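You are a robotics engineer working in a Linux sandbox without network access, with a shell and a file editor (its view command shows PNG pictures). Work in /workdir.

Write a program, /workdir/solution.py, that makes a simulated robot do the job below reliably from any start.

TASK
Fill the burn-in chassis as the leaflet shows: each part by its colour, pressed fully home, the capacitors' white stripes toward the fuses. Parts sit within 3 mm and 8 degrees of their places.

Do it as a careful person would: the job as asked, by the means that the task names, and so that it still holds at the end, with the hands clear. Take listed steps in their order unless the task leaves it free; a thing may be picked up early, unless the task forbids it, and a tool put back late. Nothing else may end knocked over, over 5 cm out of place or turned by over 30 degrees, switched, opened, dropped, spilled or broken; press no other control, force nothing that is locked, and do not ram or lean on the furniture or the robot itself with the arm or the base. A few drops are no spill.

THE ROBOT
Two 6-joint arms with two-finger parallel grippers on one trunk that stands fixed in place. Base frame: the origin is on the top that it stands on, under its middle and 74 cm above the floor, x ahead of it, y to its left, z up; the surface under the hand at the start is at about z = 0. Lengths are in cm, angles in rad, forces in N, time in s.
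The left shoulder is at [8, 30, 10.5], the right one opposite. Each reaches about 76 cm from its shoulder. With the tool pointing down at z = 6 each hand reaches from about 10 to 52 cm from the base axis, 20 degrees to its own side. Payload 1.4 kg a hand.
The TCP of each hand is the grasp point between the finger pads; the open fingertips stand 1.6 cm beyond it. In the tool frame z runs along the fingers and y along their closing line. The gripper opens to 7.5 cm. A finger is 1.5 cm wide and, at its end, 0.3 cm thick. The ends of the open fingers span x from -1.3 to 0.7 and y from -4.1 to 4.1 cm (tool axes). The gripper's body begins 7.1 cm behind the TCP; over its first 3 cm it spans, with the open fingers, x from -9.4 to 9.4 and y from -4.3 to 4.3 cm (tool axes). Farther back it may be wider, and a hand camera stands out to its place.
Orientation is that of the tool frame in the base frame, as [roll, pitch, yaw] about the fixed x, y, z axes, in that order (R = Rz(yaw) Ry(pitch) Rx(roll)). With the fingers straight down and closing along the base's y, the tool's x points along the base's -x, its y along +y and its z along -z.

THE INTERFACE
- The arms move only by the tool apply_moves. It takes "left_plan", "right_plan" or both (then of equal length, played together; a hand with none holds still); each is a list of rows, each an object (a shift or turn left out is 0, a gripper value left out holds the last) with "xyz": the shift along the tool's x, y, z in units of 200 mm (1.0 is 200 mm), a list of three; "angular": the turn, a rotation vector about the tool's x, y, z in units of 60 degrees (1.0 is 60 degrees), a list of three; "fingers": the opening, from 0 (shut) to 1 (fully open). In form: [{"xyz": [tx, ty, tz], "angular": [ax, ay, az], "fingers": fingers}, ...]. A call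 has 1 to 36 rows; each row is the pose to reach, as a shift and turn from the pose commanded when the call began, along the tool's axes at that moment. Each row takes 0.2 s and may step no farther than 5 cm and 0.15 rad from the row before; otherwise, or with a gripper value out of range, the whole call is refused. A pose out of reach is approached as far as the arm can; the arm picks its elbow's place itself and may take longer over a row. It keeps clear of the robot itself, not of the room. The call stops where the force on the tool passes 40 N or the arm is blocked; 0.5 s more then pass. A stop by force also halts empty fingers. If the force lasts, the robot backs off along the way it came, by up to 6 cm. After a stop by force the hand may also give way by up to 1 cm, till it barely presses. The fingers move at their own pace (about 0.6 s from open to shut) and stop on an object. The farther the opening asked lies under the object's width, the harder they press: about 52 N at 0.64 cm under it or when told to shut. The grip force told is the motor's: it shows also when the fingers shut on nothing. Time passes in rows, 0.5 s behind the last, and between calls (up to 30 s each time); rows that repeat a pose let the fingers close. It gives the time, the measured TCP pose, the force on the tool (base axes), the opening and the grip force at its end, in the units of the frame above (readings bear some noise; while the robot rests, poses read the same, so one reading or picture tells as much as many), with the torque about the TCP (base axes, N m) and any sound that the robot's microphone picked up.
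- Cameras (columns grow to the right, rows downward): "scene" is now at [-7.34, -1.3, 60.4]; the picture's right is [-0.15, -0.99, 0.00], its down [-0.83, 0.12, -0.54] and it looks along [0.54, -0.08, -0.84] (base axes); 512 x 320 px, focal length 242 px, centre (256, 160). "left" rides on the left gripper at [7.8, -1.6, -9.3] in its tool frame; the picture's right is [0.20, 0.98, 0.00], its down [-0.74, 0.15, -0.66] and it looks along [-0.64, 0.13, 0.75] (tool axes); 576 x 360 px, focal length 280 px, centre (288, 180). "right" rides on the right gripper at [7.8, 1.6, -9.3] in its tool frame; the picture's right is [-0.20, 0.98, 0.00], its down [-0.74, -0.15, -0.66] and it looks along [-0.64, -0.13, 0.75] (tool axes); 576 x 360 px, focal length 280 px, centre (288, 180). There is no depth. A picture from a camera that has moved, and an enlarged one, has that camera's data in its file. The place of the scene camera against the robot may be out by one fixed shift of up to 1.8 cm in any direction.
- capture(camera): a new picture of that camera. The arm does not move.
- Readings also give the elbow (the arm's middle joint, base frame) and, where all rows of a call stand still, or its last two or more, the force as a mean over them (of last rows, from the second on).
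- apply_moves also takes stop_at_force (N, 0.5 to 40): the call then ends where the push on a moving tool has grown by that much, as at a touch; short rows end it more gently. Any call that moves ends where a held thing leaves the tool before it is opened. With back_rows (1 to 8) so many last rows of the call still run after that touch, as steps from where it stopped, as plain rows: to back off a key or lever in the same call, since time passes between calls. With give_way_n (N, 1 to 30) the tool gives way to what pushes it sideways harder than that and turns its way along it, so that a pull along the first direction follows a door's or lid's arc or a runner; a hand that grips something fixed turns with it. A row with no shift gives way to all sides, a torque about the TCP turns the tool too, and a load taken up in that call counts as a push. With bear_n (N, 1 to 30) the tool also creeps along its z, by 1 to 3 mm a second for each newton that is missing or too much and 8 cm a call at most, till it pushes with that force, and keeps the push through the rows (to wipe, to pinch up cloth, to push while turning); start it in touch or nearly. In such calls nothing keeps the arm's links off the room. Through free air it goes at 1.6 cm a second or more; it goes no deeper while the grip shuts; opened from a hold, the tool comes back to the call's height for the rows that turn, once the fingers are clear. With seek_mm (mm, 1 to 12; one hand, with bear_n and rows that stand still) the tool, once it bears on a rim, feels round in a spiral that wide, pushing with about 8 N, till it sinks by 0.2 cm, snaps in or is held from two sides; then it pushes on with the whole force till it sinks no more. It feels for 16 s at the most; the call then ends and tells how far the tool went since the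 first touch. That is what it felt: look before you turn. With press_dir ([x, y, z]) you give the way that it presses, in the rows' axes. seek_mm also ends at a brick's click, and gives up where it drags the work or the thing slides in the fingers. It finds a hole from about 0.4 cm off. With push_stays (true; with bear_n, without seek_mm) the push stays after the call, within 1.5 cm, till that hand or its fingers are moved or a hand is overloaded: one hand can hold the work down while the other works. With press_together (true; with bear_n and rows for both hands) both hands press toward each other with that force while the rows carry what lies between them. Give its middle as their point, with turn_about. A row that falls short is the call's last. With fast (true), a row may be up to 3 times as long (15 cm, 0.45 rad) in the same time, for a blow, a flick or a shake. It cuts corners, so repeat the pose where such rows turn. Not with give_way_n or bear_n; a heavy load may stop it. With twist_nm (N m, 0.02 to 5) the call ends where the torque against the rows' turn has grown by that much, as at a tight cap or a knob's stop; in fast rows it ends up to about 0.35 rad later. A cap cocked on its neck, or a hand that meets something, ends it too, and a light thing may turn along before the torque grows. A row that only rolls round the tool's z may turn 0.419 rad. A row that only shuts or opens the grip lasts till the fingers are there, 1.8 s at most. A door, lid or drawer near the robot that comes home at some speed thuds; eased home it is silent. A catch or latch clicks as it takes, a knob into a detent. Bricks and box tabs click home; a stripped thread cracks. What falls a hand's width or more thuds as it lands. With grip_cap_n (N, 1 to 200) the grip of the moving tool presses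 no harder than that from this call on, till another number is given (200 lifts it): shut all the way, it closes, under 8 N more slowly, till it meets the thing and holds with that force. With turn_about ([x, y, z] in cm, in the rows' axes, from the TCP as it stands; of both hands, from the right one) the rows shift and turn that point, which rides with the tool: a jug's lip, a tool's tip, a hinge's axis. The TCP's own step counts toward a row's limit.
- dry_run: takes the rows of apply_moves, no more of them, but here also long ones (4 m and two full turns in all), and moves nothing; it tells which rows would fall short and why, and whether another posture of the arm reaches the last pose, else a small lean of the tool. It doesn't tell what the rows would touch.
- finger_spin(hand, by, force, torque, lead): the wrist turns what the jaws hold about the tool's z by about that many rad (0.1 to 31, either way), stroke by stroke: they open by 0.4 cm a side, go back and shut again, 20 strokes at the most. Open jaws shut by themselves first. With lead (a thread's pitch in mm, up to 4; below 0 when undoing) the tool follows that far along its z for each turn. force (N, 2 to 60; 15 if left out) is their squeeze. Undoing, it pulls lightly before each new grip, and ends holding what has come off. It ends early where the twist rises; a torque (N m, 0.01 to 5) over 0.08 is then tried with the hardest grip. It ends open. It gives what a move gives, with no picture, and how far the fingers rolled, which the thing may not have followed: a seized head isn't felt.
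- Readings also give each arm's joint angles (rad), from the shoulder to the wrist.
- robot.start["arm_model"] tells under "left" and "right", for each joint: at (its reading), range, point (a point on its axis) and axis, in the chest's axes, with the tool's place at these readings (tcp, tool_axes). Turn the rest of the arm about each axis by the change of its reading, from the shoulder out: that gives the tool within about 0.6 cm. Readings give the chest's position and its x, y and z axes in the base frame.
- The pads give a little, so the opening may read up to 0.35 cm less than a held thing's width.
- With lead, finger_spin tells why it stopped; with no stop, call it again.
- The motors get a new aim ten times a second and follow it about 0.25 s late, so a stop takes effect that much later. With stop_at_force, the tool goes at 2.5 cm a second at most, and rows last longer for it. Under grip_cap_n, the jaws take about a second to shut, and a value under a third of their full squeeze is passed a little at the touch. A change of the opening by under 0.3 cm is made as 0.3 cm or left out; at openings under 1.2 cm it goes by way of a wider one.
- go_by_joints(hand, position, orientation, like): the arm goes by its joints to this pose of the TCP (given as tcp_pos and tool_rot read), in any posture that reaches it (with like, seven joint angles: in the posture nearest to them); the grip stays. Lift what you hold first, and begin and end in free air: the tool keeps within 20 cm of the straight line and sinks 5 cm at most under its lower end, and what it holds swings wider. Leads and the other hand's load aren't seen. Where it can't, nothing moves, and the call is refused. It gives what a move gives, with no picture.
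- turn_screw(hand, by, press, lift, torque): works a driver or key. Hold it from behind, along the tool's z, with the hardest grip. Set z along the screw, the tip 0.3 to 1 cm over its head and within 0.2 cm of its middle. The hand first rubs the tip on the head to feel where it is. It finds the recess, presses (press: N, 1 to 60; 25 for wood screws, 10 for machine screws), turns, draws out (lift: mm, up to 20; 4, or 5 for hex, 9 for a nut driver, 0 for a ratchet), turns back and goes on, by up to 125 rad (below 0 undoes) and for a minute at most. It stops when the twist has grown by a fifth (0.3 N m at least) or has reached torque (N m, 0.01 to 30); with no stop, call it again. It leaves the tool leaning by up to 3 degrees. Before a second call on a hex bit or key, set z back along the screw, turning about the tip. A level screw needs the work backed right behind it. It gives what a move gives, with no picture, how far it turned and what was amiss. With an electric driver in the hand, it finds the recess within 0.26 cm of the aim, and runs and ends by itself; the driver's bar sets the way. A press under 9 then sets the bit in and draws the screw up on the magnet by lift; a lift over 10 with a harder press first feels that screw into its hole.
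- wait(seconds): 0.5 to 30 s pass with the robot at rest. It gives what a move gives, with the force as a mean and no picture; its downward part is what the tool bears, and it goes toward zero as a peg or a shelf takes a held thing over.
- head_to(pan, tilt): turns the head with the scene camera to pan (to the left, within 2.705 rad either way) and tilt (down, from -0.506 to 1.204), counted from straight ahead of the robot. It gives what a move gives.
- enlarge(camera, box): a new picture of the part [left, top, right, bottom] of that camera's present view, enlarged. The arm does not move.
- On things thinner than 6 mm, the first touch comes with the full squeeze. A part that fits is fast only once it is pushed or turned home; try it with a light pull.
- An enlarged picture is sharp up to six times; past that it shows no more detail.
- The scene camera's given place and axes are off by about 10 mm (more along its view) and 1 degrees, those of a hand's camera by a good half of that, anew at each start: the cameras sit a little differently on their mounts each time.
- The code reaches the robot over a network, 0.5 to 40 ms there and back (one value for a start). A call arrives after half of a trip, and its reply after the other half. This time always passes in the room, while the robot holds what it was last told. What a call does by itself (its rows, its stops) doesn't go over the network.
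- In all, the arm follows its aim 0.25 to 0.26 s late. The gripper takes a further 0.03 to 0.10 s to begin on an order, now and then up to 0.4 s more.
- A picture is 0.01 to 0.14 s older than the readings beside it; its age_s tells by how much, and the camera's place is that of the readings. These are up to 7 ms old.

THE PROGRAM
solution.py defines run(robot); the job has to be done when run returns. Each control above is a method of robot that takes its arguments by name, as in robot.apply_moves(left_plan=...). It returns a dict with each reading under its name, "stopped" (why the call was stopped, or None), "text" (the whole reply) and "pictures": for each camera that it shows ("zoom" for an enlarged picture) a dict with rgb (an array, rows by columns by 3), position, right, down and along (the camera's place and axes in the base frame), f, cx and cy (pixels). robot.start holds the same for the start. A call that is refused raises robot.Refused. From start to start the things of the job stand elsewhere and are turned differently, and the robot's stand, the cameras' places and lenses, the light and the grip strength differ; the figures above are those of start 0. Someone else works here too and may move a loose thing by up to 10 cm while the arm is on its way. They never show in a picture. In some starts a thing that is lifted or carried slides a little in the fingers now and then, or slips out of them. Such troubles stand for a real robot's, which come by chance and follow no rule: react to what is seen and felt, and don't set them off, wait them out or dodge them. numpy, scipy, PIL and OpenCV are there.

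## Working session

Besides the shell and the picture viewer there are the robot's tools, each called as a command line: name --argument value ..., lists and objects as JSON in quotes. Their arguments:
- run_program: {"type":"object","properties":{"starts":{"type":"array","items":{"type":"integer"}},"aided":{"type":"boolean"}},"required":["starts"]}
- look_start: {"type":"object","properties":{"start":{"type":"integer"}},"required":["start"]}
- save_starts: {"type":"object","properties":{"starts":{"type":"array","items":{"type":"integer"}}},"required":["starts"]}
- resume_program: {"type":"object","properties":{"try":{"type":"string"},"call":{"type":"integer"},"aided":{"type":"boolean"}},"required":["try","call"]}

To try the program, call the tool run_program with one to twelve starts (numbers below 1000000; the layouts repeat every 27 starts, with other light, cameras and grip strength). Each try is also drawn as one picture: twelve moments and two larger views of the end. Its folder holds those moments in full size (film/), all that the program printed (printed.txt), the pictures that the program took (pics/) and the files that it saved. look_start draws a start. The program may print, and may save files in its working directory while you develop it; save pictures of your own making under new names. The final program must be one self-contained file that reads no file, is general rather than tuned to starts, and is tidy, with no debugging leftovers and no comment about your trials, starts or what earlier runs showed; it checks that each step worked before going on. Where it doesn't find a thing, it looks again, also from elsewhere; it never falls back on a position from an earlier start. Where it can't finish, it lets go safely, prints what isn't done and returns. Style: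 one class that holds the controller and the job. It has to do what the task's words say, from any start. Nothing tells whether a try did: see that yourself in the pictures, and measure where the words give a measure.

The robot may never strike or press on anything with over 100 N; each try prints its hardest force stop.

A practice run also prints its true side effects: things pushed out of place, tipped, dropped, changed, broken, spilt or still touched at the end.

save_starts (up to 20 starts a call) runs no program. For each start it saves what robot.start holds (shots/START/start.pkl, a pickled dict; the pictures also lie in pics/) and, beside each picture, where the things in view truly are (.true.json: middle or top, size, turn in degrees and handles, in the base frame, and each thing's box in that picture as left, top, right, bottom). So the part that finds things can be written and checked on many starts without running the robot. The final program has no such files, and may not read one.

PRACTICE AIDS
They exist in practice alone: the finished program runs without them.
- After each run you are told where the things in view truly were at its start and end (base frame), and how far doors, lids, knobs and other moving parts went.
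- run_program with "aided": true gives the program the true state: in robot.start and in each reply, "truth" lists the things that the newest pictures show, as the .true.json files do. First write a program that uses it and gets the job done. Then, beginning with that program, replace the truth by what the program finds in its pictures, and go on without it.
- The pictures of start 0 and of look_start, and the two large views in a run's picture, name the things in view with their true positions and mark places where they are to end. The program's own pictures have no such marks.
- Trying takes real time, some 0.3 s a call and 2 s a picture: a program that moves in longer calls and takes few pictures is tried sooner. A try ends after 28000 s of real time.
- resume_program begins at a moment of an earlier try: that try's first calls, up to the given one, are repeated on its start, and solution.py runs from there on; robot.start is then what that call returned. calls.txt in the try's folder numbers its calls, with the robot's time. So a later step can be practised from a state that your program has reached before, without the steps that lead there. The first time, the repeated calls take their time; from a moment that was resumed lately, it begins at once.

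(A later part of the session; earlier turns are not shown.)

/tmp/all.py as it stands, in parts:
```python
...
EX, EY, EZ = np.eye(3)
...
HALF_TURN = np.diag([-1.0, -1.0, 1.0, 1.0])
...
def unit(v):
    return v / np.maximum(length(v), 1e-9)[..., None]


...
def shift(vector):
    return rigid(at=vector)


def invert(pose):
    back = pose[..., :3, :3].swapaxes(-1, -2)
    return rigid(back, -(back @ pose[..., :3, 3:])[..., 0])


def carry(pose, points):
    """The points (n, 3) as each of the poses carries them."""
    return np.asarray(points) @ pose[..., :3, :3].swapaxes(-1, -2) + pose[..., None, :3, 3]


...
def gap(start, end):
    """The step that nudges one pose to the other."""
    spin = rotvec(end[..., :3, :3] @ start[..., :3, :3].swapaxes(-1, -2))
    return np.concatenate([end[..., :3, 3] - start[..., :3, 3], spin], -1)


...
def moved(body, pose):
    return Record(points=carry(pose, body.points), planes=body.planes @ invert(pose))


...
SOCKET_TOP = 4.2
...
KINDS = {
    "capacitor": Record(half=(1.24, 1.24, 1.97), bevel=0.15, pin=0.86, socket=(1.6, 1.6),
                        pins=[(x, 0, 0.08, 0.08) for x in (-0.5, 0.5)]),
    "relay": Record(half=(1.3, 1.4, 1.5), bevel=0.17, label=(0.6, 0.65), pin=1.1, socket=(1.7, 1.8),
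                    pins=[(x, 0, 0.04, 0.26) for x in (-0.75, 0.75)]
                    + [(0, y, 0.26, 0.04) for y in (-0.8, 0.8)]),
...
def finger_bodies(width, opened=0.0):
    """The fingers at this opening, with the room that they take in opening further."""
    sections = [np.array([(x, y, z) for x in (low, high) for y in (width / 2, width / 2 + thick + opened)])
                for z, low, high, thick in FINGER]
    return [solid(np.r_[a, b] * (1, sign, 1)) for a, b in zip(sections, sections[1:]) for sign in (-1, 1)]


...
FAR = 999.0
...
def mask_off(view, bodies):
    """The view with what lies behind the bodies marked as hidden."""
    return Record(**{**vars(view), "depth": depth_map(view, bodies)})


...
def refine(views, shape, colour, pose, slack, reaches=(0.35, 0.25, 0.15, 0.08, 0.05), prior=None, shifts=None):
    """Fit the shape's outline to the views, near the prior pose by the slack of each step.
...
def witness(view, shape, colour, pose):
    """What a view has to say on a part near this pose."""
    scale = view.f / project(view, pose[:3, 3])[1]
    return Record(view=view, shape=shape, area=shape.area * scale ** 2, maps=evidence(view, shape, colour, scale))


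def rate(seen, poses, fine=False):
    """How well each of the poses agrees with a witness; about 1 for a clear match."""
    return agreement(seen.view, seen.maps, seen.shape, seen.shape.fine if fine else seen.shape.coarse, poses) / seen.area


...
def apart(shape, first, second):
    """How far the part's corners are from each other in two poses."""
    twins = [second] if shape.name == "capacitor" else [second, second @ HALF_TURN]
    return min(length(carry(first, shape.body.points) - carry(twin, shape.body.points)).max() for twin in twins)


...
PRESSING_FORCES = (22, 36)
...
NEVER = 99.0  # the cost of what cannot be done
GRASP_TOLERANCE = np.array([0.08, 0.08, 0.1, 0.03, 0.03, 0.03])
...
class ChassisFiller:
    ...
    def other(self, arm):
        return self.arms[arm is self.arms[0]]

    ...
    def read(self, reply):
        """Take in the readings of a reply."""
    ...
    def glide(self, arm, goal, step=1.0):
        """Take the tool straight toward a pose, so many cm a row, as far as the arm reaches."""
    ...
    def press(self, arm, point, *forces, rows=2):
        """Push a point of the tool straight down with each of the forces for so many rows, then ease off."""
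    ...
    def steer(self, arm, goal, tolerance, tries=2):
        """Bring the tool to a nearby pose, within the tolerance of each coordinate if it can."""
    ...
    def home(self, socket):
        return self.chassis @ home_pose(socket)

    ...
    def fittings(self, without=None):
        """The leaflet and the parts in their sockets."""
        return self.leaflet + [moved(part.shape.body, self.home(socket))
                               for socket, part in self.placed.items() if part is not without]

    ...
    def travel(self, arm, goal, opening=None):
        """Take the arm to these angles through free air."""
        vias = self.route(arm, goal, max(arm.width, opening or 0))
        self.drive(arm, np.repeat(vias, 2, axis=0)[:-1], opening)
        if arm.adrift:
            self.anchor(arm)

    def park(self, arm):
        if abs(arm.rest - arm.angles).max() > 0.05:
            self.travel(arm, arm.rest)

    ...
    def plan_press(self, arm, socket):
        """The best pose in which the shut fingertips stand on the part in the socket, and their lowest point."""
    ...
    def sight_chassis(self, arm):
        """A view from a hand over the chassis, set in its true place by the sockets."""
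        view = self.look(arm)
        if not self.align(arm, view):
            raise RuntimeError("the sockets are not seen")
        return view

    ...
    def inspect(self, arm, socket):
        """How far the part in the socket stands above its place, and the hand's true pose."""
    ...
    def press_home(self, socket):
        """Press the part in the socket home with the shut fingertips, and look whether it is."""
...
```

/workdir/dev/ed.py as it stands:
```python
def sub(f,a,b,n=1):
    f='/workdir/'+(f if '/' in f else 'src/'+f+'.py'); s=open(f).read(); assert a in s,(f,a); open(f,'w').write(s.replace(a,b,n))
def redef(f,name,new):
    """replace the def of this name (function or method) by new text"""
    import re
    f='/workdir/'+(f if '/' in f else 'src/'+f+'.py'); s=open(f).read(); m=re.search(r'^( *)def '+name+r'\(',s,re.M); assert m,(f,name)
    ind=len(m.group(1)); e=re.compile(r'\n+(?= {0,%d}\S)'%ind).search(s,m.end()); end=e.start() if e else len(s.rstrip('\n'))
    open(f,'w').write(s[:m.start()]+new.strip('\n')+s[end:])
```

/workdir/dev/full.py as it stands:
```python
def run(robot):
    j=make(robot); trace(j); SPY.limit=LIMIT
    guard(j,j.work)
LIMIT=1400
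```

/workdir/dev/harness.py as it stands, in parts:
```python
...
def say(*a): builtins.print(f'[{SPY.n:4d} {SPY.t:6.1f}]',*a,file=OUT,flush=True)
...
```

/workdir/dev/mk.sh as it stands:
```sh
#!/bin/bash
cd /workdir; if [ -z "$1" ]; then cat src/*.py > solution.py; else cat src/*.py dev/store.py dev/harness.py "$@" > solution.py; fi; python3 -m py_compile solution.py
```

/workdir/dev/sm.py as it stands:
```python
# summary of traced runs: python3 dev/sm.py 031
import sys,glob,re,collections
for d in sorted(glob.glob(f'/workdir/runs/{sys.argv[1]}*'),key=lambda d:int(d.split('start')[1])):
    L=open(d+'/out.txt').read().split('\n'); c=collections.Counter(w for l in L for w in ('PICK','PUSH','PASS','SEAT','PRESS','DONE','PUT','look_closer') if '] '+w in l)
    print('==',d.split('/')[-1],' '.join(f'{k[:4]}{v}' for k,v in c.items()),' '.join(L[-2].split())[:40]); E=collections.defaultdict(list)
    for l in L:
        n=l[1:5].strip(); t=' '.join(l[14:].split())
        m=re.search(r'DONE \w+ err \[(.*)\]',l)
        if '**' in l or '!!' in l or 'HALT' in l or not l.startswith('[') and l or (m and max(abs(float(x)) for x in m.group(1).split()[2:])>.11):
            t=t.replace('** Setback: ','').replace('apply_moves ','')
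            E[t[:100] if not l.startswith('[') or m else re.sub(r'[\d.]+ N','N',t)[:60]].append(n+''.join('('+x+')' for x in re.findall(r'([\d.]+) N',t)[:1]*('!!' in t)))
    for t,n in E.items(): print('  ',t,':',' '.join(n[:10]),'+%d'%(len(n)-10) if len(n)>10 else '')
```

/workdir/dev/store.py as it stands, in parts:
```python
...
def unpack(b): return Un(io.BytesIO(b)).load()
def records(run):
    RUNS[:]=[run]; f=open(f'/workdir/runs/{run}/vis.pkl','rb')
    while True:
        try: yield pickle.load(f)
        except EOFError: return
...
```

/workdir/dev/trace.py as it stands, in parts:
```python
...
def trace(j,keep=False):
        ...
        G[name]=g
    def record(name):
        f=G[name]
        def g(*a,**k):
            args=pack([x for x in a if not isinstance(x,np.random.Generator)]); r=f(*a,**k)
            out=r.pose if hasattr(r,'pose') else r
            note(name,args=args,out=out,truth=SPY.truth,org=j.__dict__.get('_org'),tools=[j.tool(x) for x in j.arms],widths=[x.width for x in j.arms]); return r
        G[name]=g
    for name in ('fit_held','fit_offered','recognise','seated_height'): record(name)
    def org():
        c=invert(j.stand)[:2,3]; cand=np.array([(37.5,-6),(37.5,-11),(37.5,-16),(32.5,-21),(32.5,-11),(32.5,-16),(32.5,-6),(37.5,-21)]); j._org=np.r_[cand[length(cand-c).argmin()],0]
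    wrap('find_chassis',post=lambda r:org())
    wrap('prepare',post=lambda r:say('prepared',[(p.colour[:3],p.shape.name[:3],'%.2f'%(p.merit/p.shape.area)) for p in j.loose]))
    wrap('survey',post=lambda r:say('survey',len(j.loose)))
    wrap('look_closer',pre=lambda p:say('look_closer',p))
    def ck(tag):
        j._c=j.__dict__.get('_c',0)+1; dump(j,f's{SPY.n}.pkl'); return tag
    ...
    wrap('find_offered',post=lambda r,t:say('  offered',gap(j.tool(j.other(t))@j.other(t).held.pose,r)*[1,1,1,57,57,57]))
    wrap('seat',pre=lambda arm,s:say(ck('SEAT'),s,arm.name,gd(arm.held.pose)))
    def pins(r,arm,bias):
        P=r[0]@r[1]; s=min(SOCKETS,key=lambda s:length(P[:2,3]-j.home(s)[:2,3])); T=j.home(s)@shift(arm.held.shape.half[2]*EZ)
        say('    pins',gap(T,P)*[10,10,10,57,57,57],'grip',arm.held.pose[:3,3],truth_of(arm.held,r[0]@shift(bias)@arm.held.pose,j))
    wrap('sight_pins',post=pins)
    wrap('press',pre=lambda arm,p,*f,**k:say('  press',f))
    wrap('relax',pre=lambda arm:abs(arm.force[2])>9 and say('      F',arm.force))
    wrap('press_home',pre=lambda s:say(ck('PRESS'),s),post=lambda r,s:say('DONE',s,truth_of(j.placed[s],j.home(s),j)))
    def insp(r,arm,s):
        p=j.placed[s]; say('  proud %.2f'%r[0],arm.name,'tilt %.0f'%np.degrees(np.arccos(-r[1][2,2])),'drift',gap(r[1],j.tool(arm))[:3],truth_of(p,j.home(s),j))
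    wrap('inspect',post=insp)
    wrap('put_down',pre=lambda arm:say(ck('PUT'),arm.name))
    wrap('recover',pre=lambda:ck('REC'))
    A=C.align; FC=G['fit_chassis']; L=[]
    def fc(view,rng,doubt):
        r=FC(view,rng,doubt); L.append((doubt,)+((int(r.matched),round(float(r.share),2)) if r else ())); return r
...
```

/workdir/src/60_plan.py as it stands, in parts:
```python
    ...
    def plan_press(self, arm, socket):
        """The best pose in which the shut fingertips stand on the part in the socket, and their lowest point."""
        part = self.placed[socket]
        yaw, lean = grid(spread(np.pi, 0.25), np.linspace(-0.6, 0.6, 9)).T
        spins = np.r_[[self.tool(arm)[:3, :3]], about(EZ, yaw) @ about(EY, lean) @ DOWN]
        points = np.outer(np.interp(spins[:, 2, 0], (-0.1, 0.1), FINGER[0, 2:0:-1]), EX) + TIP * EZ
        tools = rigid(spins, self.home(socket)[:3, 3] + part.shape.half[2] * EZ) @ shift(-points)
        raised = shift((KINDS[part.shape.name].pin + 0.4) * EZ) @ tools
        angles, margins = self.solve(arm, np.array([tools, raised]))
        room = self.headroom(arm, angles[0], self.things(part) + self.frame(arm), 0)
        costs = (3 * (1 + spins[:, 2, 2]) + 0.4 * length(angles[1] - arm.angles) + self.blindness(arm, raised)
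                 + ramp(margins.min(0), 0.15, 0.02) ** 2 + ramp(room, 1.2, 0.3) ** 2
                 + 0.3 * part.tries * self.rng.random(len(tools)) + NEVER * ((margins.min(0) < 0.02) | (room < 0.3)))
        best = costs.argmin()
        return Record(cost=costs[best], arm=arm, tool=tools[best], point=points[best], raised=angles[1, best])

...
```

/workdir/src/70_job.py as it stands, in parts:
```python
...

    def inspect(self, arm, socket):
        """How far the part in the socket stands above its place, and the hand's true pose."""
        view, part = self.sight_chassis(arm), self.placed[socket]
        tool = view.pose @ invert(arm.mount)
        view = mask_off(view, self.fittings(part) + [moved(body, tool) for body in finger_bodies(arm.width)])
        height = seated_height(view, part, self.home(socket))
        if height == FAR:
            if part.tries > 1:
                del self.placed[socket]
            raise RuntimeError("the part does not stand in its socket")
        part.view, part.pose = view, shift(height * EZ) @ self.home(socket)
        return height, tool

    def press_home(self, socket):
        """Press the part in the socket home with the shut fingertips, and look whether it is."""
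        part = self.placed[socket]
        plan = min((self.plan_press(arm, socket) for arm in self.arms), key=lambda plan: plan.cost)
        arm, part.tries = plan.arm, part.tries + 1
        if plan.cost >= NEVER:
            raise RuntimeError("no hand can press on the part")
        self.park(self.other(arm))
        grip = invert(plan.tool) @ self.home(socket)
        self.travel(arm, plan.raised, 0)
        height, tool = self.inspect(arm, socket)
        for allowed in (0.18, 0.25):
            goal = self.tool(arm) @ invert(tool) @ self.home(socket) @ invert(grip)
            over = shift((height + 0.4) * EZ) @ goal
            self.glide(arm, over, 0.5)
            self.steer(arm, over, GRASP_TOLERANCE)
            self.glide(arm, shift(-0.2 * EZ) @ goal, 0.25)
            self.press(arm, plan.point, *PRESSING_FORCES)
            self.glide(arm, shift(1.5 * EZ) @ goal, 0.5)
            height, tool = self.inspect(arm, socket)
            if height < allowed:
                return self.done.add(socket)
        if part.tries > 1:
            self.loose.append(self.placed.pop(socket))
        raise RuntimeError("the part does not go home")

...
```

```bash
cd /workdir; cat > /tmp/e6.py <<'E'
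exec(open('/workdir/dev/ed.py').read())
redef('40_plan','seated_height','''def fit_seated(view, part, home):
    """The pose of a part that stands in its socket; None if it is not seen there, the right way round."""
    seen = witness(view, part.shape, part.colour, home)
    poses = shift(np.arange(0, KINDS[part.shape.name].pin + 0.2, 0.1)[:, None] * EZ) @ home
    fit = refine([view], part.shape, part.colour, poses[rate(seen, poses, True).argmax()],
                 [0.12, 0.12, 0.5, 0.06, 0.06, 0.05], (0.4, 0.3, 0.2, 0.12, 0.08, 0.05))
    right, turned = rate(seen, fit.pose @ [np.eye(4), HALF_TURN], True)
    standing = apart(part.shape, fit.pose, shift((fit.pose[2, 3] - home[2, 3]) * EZ) @ home) < 0.7
    return fit.pose if standing and fit.share > 0.35 and right > max(-0.25, turned - 0.06) else None


def proudness(part):
    """How far the highest corner of a part's underside stands above its socket."""
    points = part.shape.body.points
    return carry(part.pose, points[points[:, 2] > 0])[:, 2].max() - SOCKET_TOP
''')
redef('70_job','inspect','''    def inspect(self, arm, socket):
        """Look how the part stands in the socket; gives the hand's true pose."""
        view, part = self.sight_chassis(arm), self.placed[socket]
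        tool = view.pose @ invert(arm.mount)
        view = mask_off(view, self.fittings(part) + [moved(body, tool) for body in finger_bodies(arm.width)])
        pose = fit_seated(view, part, self.home(socket))
        if pose is None:
            if part.tries > 1:
                del self.placed[socket]
            raise RuntimeError("the part does not stand in its socket")
        part.view, part.pose = view, pose
        return tool

    def press_top(self, plan, socket, tool):
        """Press on the top of the part in the socket, toward the side that stands higher."""
        arm, part = plan.arm, self.placed[socket]
        higher = (part.pose[2, :3] / 0.07).clip(-1, 1) * 0.55 * part.shape.half * (1, 1, 0)
        goal = self.tool(arm) @ invert(tool) @ self.home(socket) @ shift(higher) @ invert(plan.grip)
        over = shift((proudness(part) + 0.4) * EZ) @ goal
        self.glide(arm, over, 0.5)
        self.steer(arm, over, GRASP_TOLERANCE)
        self.glide(arm, shift(-0.2 * EZ) @ goal, 0.25)
        self.press(arm, plan.point, *PRESSING_FORCES)
        self.glide(arm, shift(1.5 * EZ) @ goal, 0.5)
''')
redef('70_job','press_home','''    def press_home(self, socket):
        """Press the part in the socket home with the shut fingertips, and look whether it is.

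        One that had far to go may have jammed at a slant, so it is done only after a look from another side.
        """
        part = self.placed[socket]
        plan = min((self.plan_press(arm, socket) for arm in self.arms), key=lambda plan: plan.cost)
        arm, part.tries = plan.arm, part.tries + 1
        if plan.cost >= NEVER:
            raise RuntimeError("no hand can press on the part")
        self.park(self.other(arm))
        self.travel(arm, plan.raised, 0)
        tool = self.inspect(arm, socket)
        doubtful = proudness(part) > 0.45 and part.tries < 3
        for allowed in (0.24, 0.3):
            self.press_top(plan, socket, tool)
            tool = self.inspect(arm, socket)
            if proudness(part) < allowed:
                return doubtful or self.done.add(socket)
        if part.tries > 2:
            self.loose.append(self.placed.pop(socket))
        raise RuntimeError("the part does not go home")
''')
sub('60_plan','''        costs = (3 * (1 + spins[:, 2, 2])''','''        alike = abs(spins[:, :2, 0] @ unit(part.view.pose[:2, 2]))  # as the side that it was last seen from
        costs = (3 * (1 + spins[:, 2, 2])''')
sub('60_plan','''                 + 0.3 * part.tries * self.rng.random(len(tools)) + NEVER * ((margins.min(0) < 0.02) | (room < 0.3)))''',
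'''                 + min(part.tries, 1) * (2 * alike ** 2 + 0.3 * self.rng.random(len(tools)))
                 + NEVER * ((margins.min(0) < 0.02) | (room < 0.3)))''')
sub('60_plan','''        return Record(cost=costs[best], arm=arm, tool=tools[best], point=points[best], raised=angles[1, best])''',
'''        return Record(cost=costs[best], arm=arm, grip=invert(tools[best]) @ self.home(socket), point=points[best],
                      raised=angles[1, best])''')
sub('dev/trace.py',"'seated_height'","'fit_seated'")
sub('dev/trace.py',"say('  proud %.2f'%r[0],arm.name,'tilt %.0f'%np.degrees(np.arccos(-r[1][2,2])),'drift',gap(r[1],j.tool(arm))[:3],","say('  proud %.2f lean %.1f'%(proudness(p),np.degrees(np.arccos(-p.pose[2,2]))),arm.name,'tilt %.0f'%np.degrees(np.arccos(-r[2,2])),")
sub('dev/trace.py',"post=lambda r,s:say('DONE',s,","post=lambda r,s:say('DONE' if s in j.done else 'again',s,")
E
python3 /tmp/e6.py; sed -i 's/^LIMIT=.*/LIMIT=2200/' dev/full.py; dev/mk.sh dev/trace.py dev/full.py; cat > /tmp/t.py <<'E'
exec(open('/workdir/dev/lib.py').read())
import collections
C=collections.defaultdict(list); bad=0
for run in sorted(glob.glob('/workdir/runs/035_*')):
    run=run.split('/')[-1]; last=-99
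    for kind,n,b in records(run):
        if kind!='seated_height': continue
        r=unpack(b); view,part,home=unpack(r['args']); p=fit_seated(view,part,home)
        if (p is None)!=(r['out']==FAR): print('differs',run,n,p is None)
        if p is not None and n-last<=9:
            part.pose=p; C[part.shape.name].append(proudness(part))
        last=n
for k in C: print(k,np.sort(C[k])[-8:],np.median(C[k]))
E
python3 /tmp/t.py
```

```text
capacitor [0.15 0.16 0.16 0.17 0.35 0.4  0.4  0.52] 0.11737255104695077
relay [0.11 0.11 0.12 0.12 0.13 0.16 0.17 0.24] 0.09458870557442633
link [0.18 0.18 0.19 0.19 0.19 0.2  0.25 0.3 ] 0.15951938785257358
fuse [0.12 0.15 0.16 0.17 0.17 0.2  0.23 0.76] 0.09865549346171587
```

run_program --starts '[54,57,61,65,66,67,68,69,70,71]' --aided true

```text
start 54: the program ran to its end; ended at 2637 s after 2200 calls; force stops 1, the hardest at 62 N; side effects: burn fuse10 is still touched; picture: runs/039_start54/film.png
truly, at the start (base frame, cm): blue plug-in capacitor middle [41.9, 12.6, 2.1], turned 155.0 degrees; brown plug-in capacitor middle [42.6, 25.7, 2.1], turned 135.0 degrees; brown plug-in capacitor middle [43.1, -26.2, 2.1], turned 7.0 degrees; blue plug-in capacitor middle [43.0, -36.1, 2.1], turned 147.0 degrees; orange plug-in relay middle [38.5, 13.0, 3.6], turned -90.0 degrees; orange plug-in relay middle [51.0, 20.1, 2.1], turned -89.0 degrees; orange plug-in relay middle [38.5, -25.0, 3.6], turned -90.0 degrees; red shorting link middle [53.5, -37.7, 1.2], turned 73.0 degrees; red shorting link middle [30.5, -31.5, 3.1], turned -90.0 degrees; yellow blade fuse middle [30.5, -25.0, 3.1], turned -90.0 degrees; blue blade fuse middle [32.0, 9.8, 2.0], turned -179.0 degrees; yellow blade fuse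 middle [31.3, 26.7, 1.3], turned -123.0 degrees; blue blade fuse middle [26.9, 21.0, 1.3], turned 152.0 degrees; burn-in chassis middle [37.5, -6.0, 2.5], turned -90.0 degrees; burn-in kit board middle [36.5, -6.0, 1.3], turned -90.0 degrees; burn-in leaflet middle [63.5, -13.0, 13.3], turned -90.0 degrees
truly, at the end (base frame, cm): blue plug-in capacitor middle [33.5, -14.0, 6.9], turned -114.0 degrees; brown plug-in capacitor middle [37.8, -4.2, 6.3], turned -114.0 degrees; brown plug-in capacitor middle [35.7, -9.1, 6.6], turned -114.0 degrees; blue plug-in capacitor middle [40.0, 0.8, 6.0], turned -114.0 degrees; orange plug-in relay middle [33.9, 0.4, 5.5], turned -113.0 degrees; orange plug-in relay middle [29.6, -9.4, 6.1], turned -114.0 degrees; orange plug-in relay middle [31.8, -4.5, 5.8], turned -115.0 degrees; red shorting link middle [45.0, -37.2, 2.9], turned 73.0 degrees; red shorting link middle [31.3, -19.0, 6.2], turned 66.0 degrees; yellow blade fuse middle [30.3, 5.0, 4.9], turned -114.0 degrees; blue blade fuse middle [28.1, 0.2, 6.7], turned -113.0 degrees; yellow blade fuse middle [25.9, -4.9, 5.5], turned -114.0 degrees; blue blade fuse middle [26.8, 20.9, 1.3], turned 152.0 degrees; burn-in chassis middle [30.8, -7.2, 3.3], turned -114.0 degrees; burn-in kit board middle [36.5, -6.0, 1.3], turned -90.0 degrees; burn-in leaflet middle [63.5, -13.0, 13.3], turned -90.0 degrees

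start 57: the program ran to its end; ended at 1493 s after 1129 calls; force stops 0; side effects: none; picture: runs/039_start57/film.png
truly, at the start (base frame, cm): blue plug-in capacitor middle [56.4, 9.2, 1.3], turned 3.0 degrees; brown plug-in capacitor middle [41.9, 15.0, 2.0], turned -13.0 degrees; brown plug-in capacitor middle [46.5, -30.0, 4.2], turned 0.0 degrees; blue plug-in capacitor middle [40.4, -43.4, 2.1], turned -135.0 degrees; orange plug-in relay middle [50.2, -0.5, 2.1], turned -91.0 degrees; orange plug-in relay middle [32.3, 20.6, 2.1], turned -58.0 degrees; orange plug-in relay middle [38.5, -30.0, 3.6], turned -90.0 degrees; red shorting link middle [45.5, -40.7, 1.4], turned -139.0 degrees; red shorting link middle [30.5, -36.5, 3.1], turned -90.0 degrees; yellow blade fuse middle [30.5, -30.0, 3.1], turned -90.0 degrees; blue blade fuse middle [30.5, 8.0, 3.1], turned -90.0 degrees; yellow blade fuse middle [30.5, 14.5, 3.1], turned -90.0 degrees; blue blade fuse middle [25.0, 8.0, 3.1], turned -90.0 degrees; burn-in chassis middle [37.5, -11.0, 2.5], turned -90.0 degrees; burn-in kit board middle [36.5, -11.0, 1.3], turned -90.0 degrees; burn-in leaflet middle [63.5, -18.0, 13.3], turned -90.0 degrees
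truly, at the end (base frame, cm): blue plug-in capacitor middle [42.7, -16.4, 5.8], turned -90.0 degrees; brown plug-in capacitor middle [42.7, -11.0, 5.8], turned -90.0 degrees; brown plug-in capacitor middle [42.7, -5.6, 5.8], turned -90.0 degrees; blue plug-in capacitor middle [42.7, -0.2, 5.8], turned -90.0 degrees; orange plug-in relay middle [37.3, -13.7, 5.2], turned -89.0 degrees; orange plug-in relay middle [37.3, -8.3, 5.2], turned 90.0 degrees; orange plug-in relay middle [37.3, -2.9, 5.2], turned -91.0 degrees; red shorting link middle [37.3, -21.8, 4.7], turned 90.0 degrees; red shorting link middle [42.7, -21.8, 4.7], turned -91.0 degrees; yellow blade fuse middle [32.1, -11.0, 4.7], turned 90.0 degrees; blue blade fuse middle [32.1, -16.4, 4.7], turned -90.0 degrees; yellow blade fuse middle [32.1, -0.2, 4.7], turned -90.0 degrees; blue blade fuse middle [32.1, -5.6, 4.7], turned -90.0 degrees

start 61: the program ran to its end; ended at 1346 s after 1003 calls; force stops 0; side effects: none; picture: runs/039_start61/film.png
truly, at the start (base frame, cm): blue plug-in capacitor middle [55.3, 11.4, 1.2], turned 50.0 degrees; brown plug-in capacitor middle [41.8, 18.3, 2.1], turned 35.0 degrees; brown plug-in capacitor middle [49.3, -32.9, 2.0], turned -91.0 degrees; blue plug-in capacitor middle [46.0, -51.7, 1.3], turned -65.0 degrees; orange plug-in relay middle [35.1, 8.8, 2.1], turned 177.0 degrees; orange plug-in relay middle [45.7, 19.9, 2.1], turned 35.0 degrees; orange plug-in relay middle [35.0, -29.7, 2.1], turned 4.0 degrees; red shorting link middle [39.4, -41.4, 1.4], turned 12.0 degrees; red shorting link middle [30.5, -36.5, 3.1], turned -90.0 degrees; yellow blade fuse middle [30.5, -30.0, 3.1], turned -90.0 degrees; blue blade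 fuse middle [30.5, 8.0, 3.1], turned -90.0 degrees; yellow blade fuse middle [29.0, 15.8, 3.2], turned 0.0 degrees; blue blade fuse middle [22.8, 11.9, 1.3], turned -104.0 degrees; burn-in chassis middle [37.5, -11.0, 2.5], turned -90.0 degrees; burn-in kit board middle [36.5, -11.0, 1.3], turned -90.0 degrees; burn-in leaflet middle [64.0, -19.2, 13.3], turned -89.0 degrees
truly, at the end (base frame, cm): blue plug-in capacitor middle [42.7, -16.4, 5.8], turned -90.0 degrees; brown plug-in capacitor middle [42.7, -11.0, 5.8], turned -90.0 degrees; brown plug-in capacitor middle [42.7, -5.6, 5.9], turned -90.0 degrees; blue plug-in capacitor middle [42.7, -0.2, 5.8], turned -90.0 degrees; orange plug-in relay middle [37.3, -8.3, 5.2], turned 90.0 degrees; orange plug-in relay middle [37.3, -2.9, 5.2], turned 90.0 degrees; orange plug-in relay middle [37.3, -13.7, 5.2], turned 89.0 degrees; red shorting link middle [37.3, -21.8, 4.7], turned -90.0 degrees; red shorting link middle [42.7, -21.8, 4.7], turned -90.0 degrees; yellow blade fuse middle [32.1, -11.0, 4.7], turned -90.0 degrees; blue blade fuse middle [32.1, -5.6, 4.7], turned -90.0 degrees; yellow blade fuse middle [32.1, -0.2, 4.7], turned -90.0 degrees; blue blade fuse middle [32.1, -16.4, 4.7], turned -90.0 degrees

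start 65: the program ran to its end; ended at 1457 s after 1017 calls; force stops 1, the hardest at 107 N; side effects: none; picture: runs/039_start65/film.png
truly, at the start (base frame, cm): blue plug-in capacitor middle [51.0, -2.0, 2.1], turned 153.0 degrees; brown plug-in capacitor middle [42.2, 10.4, 2.1], turned 162.0 degrees; brown plug-in capacitor middle [46.5, -35.0, 4.2], turned 0.0 degrees; orange plug-in relay middle [51.6, 4.9, 2.1], turned -176.0 degrees; orange plug-in relay middle [34.2, 14.2, 2.1], turned -118.0 degrees; orange plug-in relay middle [49.0, -20.0, 2.1], turned 78.0 degrees; red shorting link middle [42.4, -41.0, 1.4], turned -84.0 degrees; red shorting link middle [30.5, -41.5, 3.1], turned -90.0 degrees; yellow blade fuse middle [30.5, -35.0, 3.1], turned -90.0 degrees; blue blade fuse middle [25.5, 7.8, 1.3], turned 140.0 degrees; yellow blade fuse middle [28.5, 15.0, 1.3], turned -121.0 degrees; blue blade fuse middle [21.5, 5.9, 1.3], turned -163.0 degrees; burn-in chassis middle [37.5, -16.0, 2.5], turned -90.0 degrees; burn-in kit board middle [36.5, -16.0, 1.3], turned -90.0 degrees; burn-in leaflet middle [63.5, -23.0, 13.3], turned -90.0 degrees
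truly, at the end (base frame, cm): blue plug-in capacitor middle [42.6, -5.2, 5.8], turned -90.0 degrees; brown plug-in capacitor middle [42.6, -16.0, 5.8], turned -90.0 degrees; brown plug-in capacitor middle [42.8, -10.6, 5.9], turned -90.0 degrees; blue plug-in capacitor middle [42.6, -21.4, 5.8], turned -90.0 degrees; orange plug-in relay middle [37.2, -18.7, 5.2], turned 90.0 degrees; orange plug-in relay middle [37.2, -7.9, 5.2], turned 91.0 degrees; orange plug-in relay middle [37.2, -13.3, 5.2], turned 90.0 degrees; red shorting link middle [37.2, -26.8, 4.7], turned 90.0 degrees; red shorting link middle [42.6, -26.8, 4.7], turned -90.0 degrees; yellow blade fuse middle [32.1, -5.2, 4.7], turned 90.0 degrees; blue blade fuse middle [32.0, -21.4, 4.7], turned 90.0 degrees; yellow blade fuse middle [32.1, -16.0, 4.7], turned 90.0 degrees; blue blade fuse middle [32.1, -10.6, 4.7], turned -90.0 degrees

start 66: the program ran to its end; ended at 2733 s after 1853 calls; force stops 1, the hardest at 40 N; side effects: none; picture: runs/039_start66/film.png
truly, at the start (base frame, cm): blue plug-in capacitor middle [41.5, 1.7, 2.1], turned 178.0 degrees; brown plug-in capacitor middle [45.4, 12.8, 2.1], turned -104.0 degrees; brown plug-in capacitor middle [50.8, -29.2, 2.1], turned 155.0 degrees; blue plug-in capacitor middle [48.3, -44.4, 2.1], turned -89.0 degrees; orange plug-in relay middle [56.3, 1.9, 1.3], turned -88.0 degrees; orange plug-in relay middle [38.7, 18.4, 2.1], turned -143.0 degrees; orange plug-in relay middle [38.5, -35.0, 3.6], turned -90.0 degrees; red shorting link middle [33.9, -35.2, 1.4], turned 175.0 degrees; red shorting link middle [36.2, -50.2, 1.4], turned 104.0 degrees; yellow blade fuse middle [30.5, -35.0, 3.1], turned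 -90.0 degrees; blue blade fuse middle [24.3, -2.1, 1.3], turned -104.0 degrees; yellow blade fuse middle [23.7, 8.8, 1.3], turned -29.0 degrees; blue blade fuse middle [18.8, 4.2, 0.7], turned 103.0 degrees; burn-in chassis middle [37.5, -16.0, 2.5], turned -90.0 degrees; burn-in kit board middle [36.5, -16.0, 1.3], turned -90.0 degrees; burn-in leaflet middle [63.5, -23.0, 13.3], turned -90.0 degrees
truly, at the end (base frame, cm): blue plug-in capacitor middle [42.7, -21.4, 5.8], turned -90.0 degrees; brown plug-in capacitor middle [42.7, -10.6, 5.8], turned -90.0 degrees; brown plug-in capacitor middle [53.2, -28.6, 1.8], turned 0.0 degrees; blue plug-in capacitor middle [42.7, -5.2, 5.8], turned -90.0 degrees; orange plug-in relay middle [37.3, -18.7, 5.2], turned -90.0 degrees; orange plug-in relay middle [37.3, -13.3, 5.2], turned -90.0 degrees; orange plug-in relay middle [37.3, -7.9, 5.2], turned -89.0 degrees; red shorting link middle [33.8, -33.2, 2.1], turned 155.0 degrees; red shorting link middle [42.7, -26.8, 4.7], turned -89.0 degrees; yellow blade fuse middle [32.1, -5.2, 4.7], turned 90.0 degrees; blue blade fuse middle [32.1, -21.4, 4.7], turned -90.0 degrees; yellow blade fuse middle [32.1, -16.0, 4.7], turned -90.0 degrees; blue blade fuse middle [32.1, -10.6, 4.7], turned -90.0 degrees

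start 67: the program ran to its end; ended at 1485 s after 1116 calls; force stops 0; side effects: none; picture: runs/039_start67/film.png
truly, at the start (base frame, cm): blue plug-in capacitor middle [55.2, 12.8, 1.3], turned 104.0 degrees; brown plug-in capacitor middle [50.6, 28.3, 2.1], turned 151.0 degrees; brown plug-in capacitor middle [49.6, -14.6, 2.1], turned 107.0 degrees; blue plug-in capacitor middle [41.6, -27.3, 2.0], turned 133.0 degrees; orange plug-in relay middle [50.3, 6.7, 2.1], turned -103.0 degrees; orange plug-in relay middle [43.3, 26.7, 2.1], turned -32.0 degrees; orange plug-in relay middle [38.5, -25.0, 3.6], turned -90.0 degrees; red shorting link middle [39.7, -36.6, 1.4], turned 12.0 degrees; red shorting link middle [30.5, -31.5, 3.1], turned -90.0 degrees; yellow blade fuse middle [30.5, -25.0, 3.1], turned -90.0 degrees; blue blade fuse middle [30.5, 13.0, 3.1], turned -90.0 degrees; yellow blade fuse middle [27.0, 19.1, 1.3], turned -143.0 degrees; blue blade fuse middle [21.7, 10.2, 1.3], turned 120.0 degrees; burn-in chassis middle [37.5, -6.0, 2.5], turned -90.0 degrees; burn-in kit board middle [36.5, -6.0, 1.3], turned -90.0 degrees; burn-in leaflet middle [63.5, -13.0, 13.3], turned -90.0 degrees
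truly, at the end (base frame, cm): blue plug-in capacitor middle [42.7, 4.8, 5.8], turned -90.0 degrees; brown plug-in capacitor middle [42.7, -0.6, 5.8], turned -90.0 degrees; brown plug-in capacitor middle [42.7, -6.0, 5.8], turned -90.0 degrees; blue plug-in capacitor middle [42.7, -11.4, 5.8], turned -90.0 degrees; orange plug-in relay middle [37.3, -8.7, 5.2], turned 90.0 degrees; orange plug-in relay middle [37.3, -3.3, 5.2], turned -90.0 degrees; orange plug-in relay middle [37.3, 2.1, 5.2], turned -91.0 degrees; red shorting link middle [37.3, -16.8, 4.7], turned 90.0 degrees; red shorting link middle [42.7, -16.8, 4.7], turned 91.0 degrees; yellow blade fuse middle [32.1, 4.8, 4.7], turned 90.0 degrees; blue blade fuse middle [32.1, -0.6, 4.7], turned -90.0 degrees; yellow blade fuse middle [32.1, -6.0, 4.7], turned 90.0 degrees; blue blade fuse middle [32.1, -11.4, 4.7], turned -90.0 degrees; burn-in chassis middle [37.5, -6.0, 2.5], turned -90.0 degrees; burn-in kit board middle [36.5, -6.0, 1.3], turned -90.0 degrees

start 68: the program ran to its end; ended at 1985 s after 1542 calls; force stops 0; side effects: none; picture: runs/039_start68/film.png
truly, at the start (base frame, cm): blue plug-in capacitor middle [41.7, 1.5, 2.0], turned -168.0 degrees; brown plug-in capacitor middle [42.4, 8.9, 2.7], turned -31.0 degrees; brown plug-in capacitor middle [51.3, -30.9, 2.1], turned 42.0 degrees; blue plug-in capacitor middle [41.8, -42.8, 2.1], turned 161.0 degrees; orange plug-in relay middle [49.5, -4.5, 2.1], turned 89.0 degrees; orange plug-in relay middle [53.9, 15.7, 1.8], turned 49.0 degrees; orange plug-in relay middle [38.5, -35.0, 3.6], turned -90.0 degrees; red shorting link middle [49.8, -49.7, 1.4], turned 142.0 degrees; red shorting link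 middle [30.5, -41.5, 3.1], turned -90.0 degrees; yellow blade fuse middle [30.5, -35.0, 3.1], turned -90.0 degrees; blue blade fuse middle [30.5, 3.0, 3.1], turned -90.0 degrees; yellow blade fuse middle [30.7, 13.0, 1.3], turned -96.0 degrees; blue blade fuse middle [12.9, 1.4, 0.5], turned 135.0 degrees; burn-in chassis middle [37.5, -16.0, 2.5], turned -90.0 degrees; burn-in kit board middle [36.5, -16.0, 1.3], turned -90.0 degrees; burn-in leaflet middle [63.8, -26.1, 13.3], turned -89.0 degrees
truly, at the end (base frame, cm): blue plug-in capacitor middle [42.7, -5.2, 5.8], turned -90.0 degrees; brown plug-in capacitor middle [42.8, -10.6, 5.8], turned -90.0 degrees; brown plug-in capacitor middle [42.7, -16.0, 5.8], turned -90.0 degrees; blue plug-in capacitor middle [42.7, -21.4, 5.8], turned -90.0 degrees; orange plug-in relay middle [37.3, -18.7, 5.2], turned -90.0 degrees; orange plug-in relay middle [37.3, -13.3, 5.2], turned 90.0 degrees; orange plug-in relay middle [37.3, -7.9, 5.2], turned -90.0 degrees; red shorting link middle [37.3, -26.8, 4.7], turned -90.0 degrees; red shorting link middle [42.7, -26.8, 4.7], turned 90.0 degrees; yellow blade fuse middle [32.1, -5.2, 4.7], turned 90.0 degrees; blue blade fuse middle [32.1, -10.6, 4.7], turned -90.0 degrees; yellow blade fuse middle [32.1, -16.1, 4.7], turned 90.0 degrees; blue blade fuse middle [32.1, -21.4, 4.7], turned -90.0 degrees

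start 69: the program ran to its end; ended at 1506 s after 1087 calls; force stops 0; side effects: none; picture: runs/039_start69/film.png
truly, at the start (base frame, cm): blue plug-in capacitor middle [55.0, 4.7, 1.3], turned 84.0 degrees; brown plug-in capacitor middle [44.6, 14.6, 2.1], turned 119.0 degrees; brown plug-in capacitor middle [42.6, -33.5, 2.1], turned 158.0 degrees; blue plug-in capacitor middle [42.9, -42.1, 2.1], turned 169.0 degrees; orange plug-in relay middle [49.4, 5.8, 2.6], turned 162.0 degrees; orange plug-in relay middle [54.1, 13.5, 1.8], turned 134.0 degrees; orange plug-in relay middle [50.3, -27.9, 2.1], turned -125.0 degrees; red shorting link middle [40.8, -51.1, 1.4], turned -171.0 degrees; yellow blade fuse middle [30.5, -35.0, 3.1], turned -90.0 degrees; blue blade fuse middle [30.5, 3.0, 3.1], turned -90.0 degrees; yellow blade fuse middle [28.8, 15.9, 1.3], turned -176.0 degrees; blue blade fuse middle [22.4, 7.0, 1.3], turned -23.0 degrees; burn-in chassis middle [37.5, -16.0, 2.5], turned -90.0 degrees; burn-in kit board middle [36.5, -16.0, 1.3], turned -90.0 degrees; burn-in leaflet middle [63.5, -23.0, 13.3], turned -90.0 degrees
truly, at the end (base frame, cm): blue plug-in capacitor middle [42.7, -5.2, 5.8], turned -90.0 degrees; brown plug-in capacitor middle [42.7, -10.6, 5.8], turned -90.0 degrees; brown plug-in capacitor middle [42.7, -16.0, 5.8], turned -90.0 degrees; blue plug-in capacitor middle [42.7, -21.4, 5.8], turned -90.0 degrees; orange plug-in relay middle [37.3, -18.7, 5.2], turned -91.0 degrees; orange plug-in relay middle [37.3, -13.3, 5.2], turned 90.0 degrees; orange plug-in relay middle [37.3, -7.9, 5.2], turned 91.0 degrees; red shorting link middle [37.3, -26.8, 4.7], turned -90.0 degrees; red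 shorting link middle [42.7, -26.8, 4.7], turned 90.0 degrees; yellow blade fuse middle [32.1, -5.3, 4.7], turned -90.0 degrees; blue blade fuse middle [32.1, -10.7, 4.7], turned -90.0 degrees; yellow blade fuse middle [32.1, -16.0, 4.7], turned 90.0 degrees; blue blade fuse middle [32.1, -21.4, 4.7], turned 90.0 degrees

start 70: the program ran to its end; ended at 1535 s after 1208 calls; force stops 0; side effects: none; picture: runs/039_start70/film.png
truly, at the start (base frame, cm): blue plug-in capacitor middle [45.9, -5.0, 2.0], turned 90.0 degrees; brown plug-in capacitor middle [45.8, 4.0, 2.0], turned -108.0 degrees; brown plug-in capacitor middle [41.5, -40.0, 4.2], turned 0.0 degrees; blue plug-in capacitor middle [38.9, -55.7, 2.1], turned 73.0 degrees; orange plug-in relay middle [30.4, 0.2, 2.6], turned -78.0 degrees; orange plug-in relay middle [37.0, 13.5, 2.1], turned 158.0 degrees; orange plug-in relay middle [44.7, -23.8, 2.1], turned 11.0 degrees; red shorting link middle [38.3, -46.4, 1.4], turned -5.0 degrees; red shorting link middle [25.5, -46.5, 3.1], turned -90.0 degrees; yellow blade fuse middle [25.5, -40.0, 3.1], turned -90.0 degrees; blue blade fuse middle [25.7, -5.3, 3.1], turned 98.0 degrees; yellow blade fuse middle [25.5, 4.5, 3.1], turned -90.0 degrees; blue blade fuse middle [16.6, -1.0, 1.3], turned -163.0 degrees
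truly, at the end (base frame, cm): blue plug-in capacitor middle [37.7, -10.2, 5.8], turned -90.0 degrees; brown plug-in capacitor middle [37.7, -15.6, 5.8], turned -90.0 degrees; brown plug-in capacitor middle [37.7, -21.0, 5.8], turned -90.0 degrees; blue plug-in capacitor middle [37.7, -26.4, 5.8], turned -90.0 degrees; orange plug-in relay middle [32.3, -18.3, 5.2], turned 90.0 degrees; orange plug-in relay middle [32.3, -12.9, 5.2], turned 90.0 degrees; orange plug-in relay middle [32.3, -23.7, 5.2], turned 90.0 degrees; red shorting link middle [32.3, -31.8, 4.7], turned -90.0 degrees; red shorting link middle [37.7, -31.8, 4.7], turned 90.0 degrees; yellow blade fuse middle [27.1, -21.0, 4.7], turned 90.0 degrees; blue blade fuse middle [27.1, -15.6, 4.7], turned -90.0 degrees; yellow blade fuse middle [27.1, -10.2, 4.7], turned -90.0 degrees; blue blade fuse middle [27.1, -26.4, 4.7], turned 90.0 degrees; burn-in chassis middle [32.5, -21.0, 2.5], turned -90.0 degrees; burn-in kit board middle [31.5, -21.0, 1.3], turned -90.0 degrees

start 71: the program ran to its end; ended at 1694 s after 1271 calls; force stops 1, the hardest at 40 N; side effects: none; picture: runs/039_start71/film.png
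truly, at the start (base frame, cm): blue plug-in capacitor middle [45.6, 6.0, 3.1], turned -125.0 degrees; brown plug-in capacitor middle [39.3, 16.1, 2.1], turned -139.0 degrees; brown plug-in capacitor middle [50.0, -34.9, 2.0], turned -9.0 degrees; blue plug-in capacitor middle [42.1, -42.3, 2.1], turned 164.0 degrees; orange plug-in relay middle [38.5, 3.0, 3.6], turned -90.0 degrees; orange plug-in relay middle [45.9, 19.2, 2.1], turned -90.0 degrees; orange plug-in relay middle [50.6, -18.9, 2.1], turned -12.0 degrees; red shorting link middle [47.4, -50.3, 1.4], turned -22.0 degrees; red shorting link middle [30.5, -41.5, 3.1], turned -90.0 degrees; yellow blade fuse middle [30.5, -35.0, 3.1], turned -90.0 degrees; blue blade fuse middle [24.6, 7.1, 1.3], turned -179.0 degrees; yellow blade fuse middle [30.5, 9.5, 3.1], turned -90.0 degrees; blue blade fuse middle [21.1, 4.1, 1.3], turned 172.0 degrees; burn-in chassis middle [37.5, -16.0, 2.5], turned -90.0 degrees; burn-in kit board middle [36.5, -16.0, 1.3], turned -90.0 degrees; burn-in leaflet middle [63.5, -23.0, 13.3], turned -90.0 degrees
truly, at the end (base frame, cm): blue plug-in capacitor middle [42.7, -21.4, 5.8], turned -90.0 degrees; brown plug-in capacitor middle [42.7, -10.6, 5.8], turned -90.0 degrees; brown plug-in capacitor middle [42.7, -16.0, 5.8], turned -90.0 degrees; blue plug-in capacitor middle [42.7, -5.2, 5.8], turned -90.0 degrees; orange plug-in relay middle [37.3, -7.9, 5.2], turned -90.0 degrees; orange plug-in relay middle [37.3, -13.3, 5.2], turned 90.0 degrees; orange plug-in relay middle [37.3, -18.7, 5.2], turned 90.0 degrees; red shorting link middle [37.3, -26.8, 4.7], turned -90.0 degrees; red shorting link middle [42.7, -26.8, 4.7], turned 90.0 degrees; yellow blade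 fuse middle [32.1, -16.0, 4.7], turned 90.0 degrees; blue blade fuse middle [32.1, -10.6, 4.7], turned -90.0 degrees; yellow blade fuse middle [32.1, -5.2, 4.7], turned -90.0 degrees; blue blade fuse middle [32.1, -21.4, 4.7], turned 90.0 degrees
```

```bash
cd /workdir; cp -r src /tmp/src_039; python3 dev/sm.py 039 | cut -c1-700; grep -h -B8 "!! .*force" runs/039_start65/out.txt | cut -c1-200
```

```text
== 039_start54 PICK20 PASS13 SEAT18 PRES16 DONE10 PUSH5 look40 PUT1 [2200 2637.3] cpu 230
   the part does not lie as it seemed to : 138 350 375 1341 1352 
   !! stopped in row 10 (left hand): the force on the tool pass : 322(62) 
   stopped in row 10 (left hand): the force on the tool passed  : 324 
   a part is no longer where it was : 759 
   no part for J2 is found within reach : 823 886 
   the part does not stand in its socket : 988 999 1678 1689 
   the part has slid in the fingers : 1023 
   the hands cannot meet : 1025 1027 1029 
   the pins do not find their holes : 1190 1574 
   DONE F1 err [-0.08 -0.25 -0.16] : 1337 
   the fingers did not close on the part : 1401 
   DONE F3 err [ 0.01 -0.05 -0.76] : 1886 
   the sockets are not seen : 1921 2001 
   the part is not seen in the fingers : 2035 
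   HALT : 2200 
== 039_start57 PICK13 PASS11 SEAT13 PRES14 DONE13 PUSH3 [1129 1492.7] cpu 71
   the fingers did not get round the part : 808 
   ** All parts are home. : 1129 
== 039_start61 PICK15 PASS11 SEAT13 PRES13 DONE13 PUSH2 [1003 1345.2] cpu 71
   a part is no longer where it was : 133 898 
   DONE C2 err [ 0.03 -0.23 -0.16] : 220 
   ** All parts are home. : 1003 
== 039_start65 PICK16 PASS16 SEAT14 PRES15 DONE13 PUSH3 PUT1 [1017 1456.5] cpu 88
   the part looks different from each side : 80 
   the part does not lie as it seemed to : 202 
   the part is not seen in the fingers : 463 
   !! stopped in row 7 (left hand): the force on the tool passe : 499(107) 
   the hands cannot meet : 690 693 695 697 
   ** All parts are home. : 1017 
== 039_start66 PICK25 PUSH9 PASS13 SEAT12 PRES11 DONE11 look123 [1853 2732.2] cpu 355
   the fingers did not get round the part : 82 99 1181 1283 1302 1321 
   !! stopped in row 7 (right hand): the held thing left the to : 242 
   stopped in row 7 (right hand): the held thing left the tool; : 244 
   no part for C3 is found within reach : 369 520 759 923 
   no part for C4 is found within reach : 451 600 
   a part is no longer where it was : 649 702 783 794 
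   !! stopped in row 5 (right hand): the force on the tool pass : 980(40) 
   the part does not lie as it seemed to : 1250 1471 1480 1490 
   the fingers did not close on the part : 1342 
   the pins do not find their holes : 1688 
   ** Not done: C3, J2 : 1853 
== 039_start67 PICK14 PASS12 SEAT14 PRES13 DONE13 PUSH3 [1116 1484.6] cpu 73
   a part is no longer where it was : 85 921 
   the sockets are not seen : 1041 
   ** All parts are home. : 1116 
== 039_start68 PICK15 PASS17 SEAT14 PRES13 DONE13 look4 PUSH7 [1542 1984.5] cpu 105
   a part is no longer where it was : 323 
   the fingers did not close on the part : 719 
   the part is not seen in the fingers : 810 
   the part does not lie as it seemed to : 862 
   the pins do not find their holes : 1180 
   ** All parts are home. : 1542 
== 039_start69 PICK15 PASS13 SEAT13 PRES14 DONE13 PUSH5 [1087 1505.2] cpu 94
   the part does not lie as it seemed to : 194 298 
   the part is not seen in the fingers : 763 1043 
   ** All parts are home. : 1087 
== 039_start70 PICK14 PASS11 SEAT13 PRES14 DONE13 look1 PUSH2 [1208 1535.0] cpu 77
   the part does not lie as it seemed to : 201 
   the part is not seen in the fingers : 628 1086 
   ** All parts are home. : 1208 
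== 039_start71 PICK15 PUSH6 PASS17 SEAT13 PRES16 DONE13 PUT1 [1271 1693.3] cpu 93
   the part does not lie as it seemed to : 79 326 
   !! stopped in row 7 (right hand): the force on the tool pass : 158(40) 
   the fingers did not close on the part : 722 738 753 769 
   ** All parts are home. : 1271 
[ 482  695.3]       F [-1.9  1.9 17.5]
[ 484  696.3]     align left [(0.3, 95, 0.66), (0.8, 97, 0.67), (2.0, 98, 0.68)] [-0.01  0.01  0.  ] [([37.5, -16.0, 2.5], -90.0)]
[ 484  696.3]     pins [-0.42 -0.86 -6.42  0.75  0.91  0.7 ] grip [1.47 0.02 2.23] err [ 0.08 -0.   -0.69]
[ 484  696.3]   press (21, 27, 33)
[ 487  702.2]       F [-5.5  8.2 32.6]
[ 491  706.6] PRESS K2
[ 493  708.6]   proud 1.26 lean 1.7 left tilt 34 err [ 0.09  0.21 -1.15]
[ 497  714.2]   press (22, 36)
[ 499  718.3]   !! apply_moves stopped in row 7 (left hand): the force on the tool passed its limit at 107 N (the readings are from after the stop); the commanded pose is now the measured one []
```

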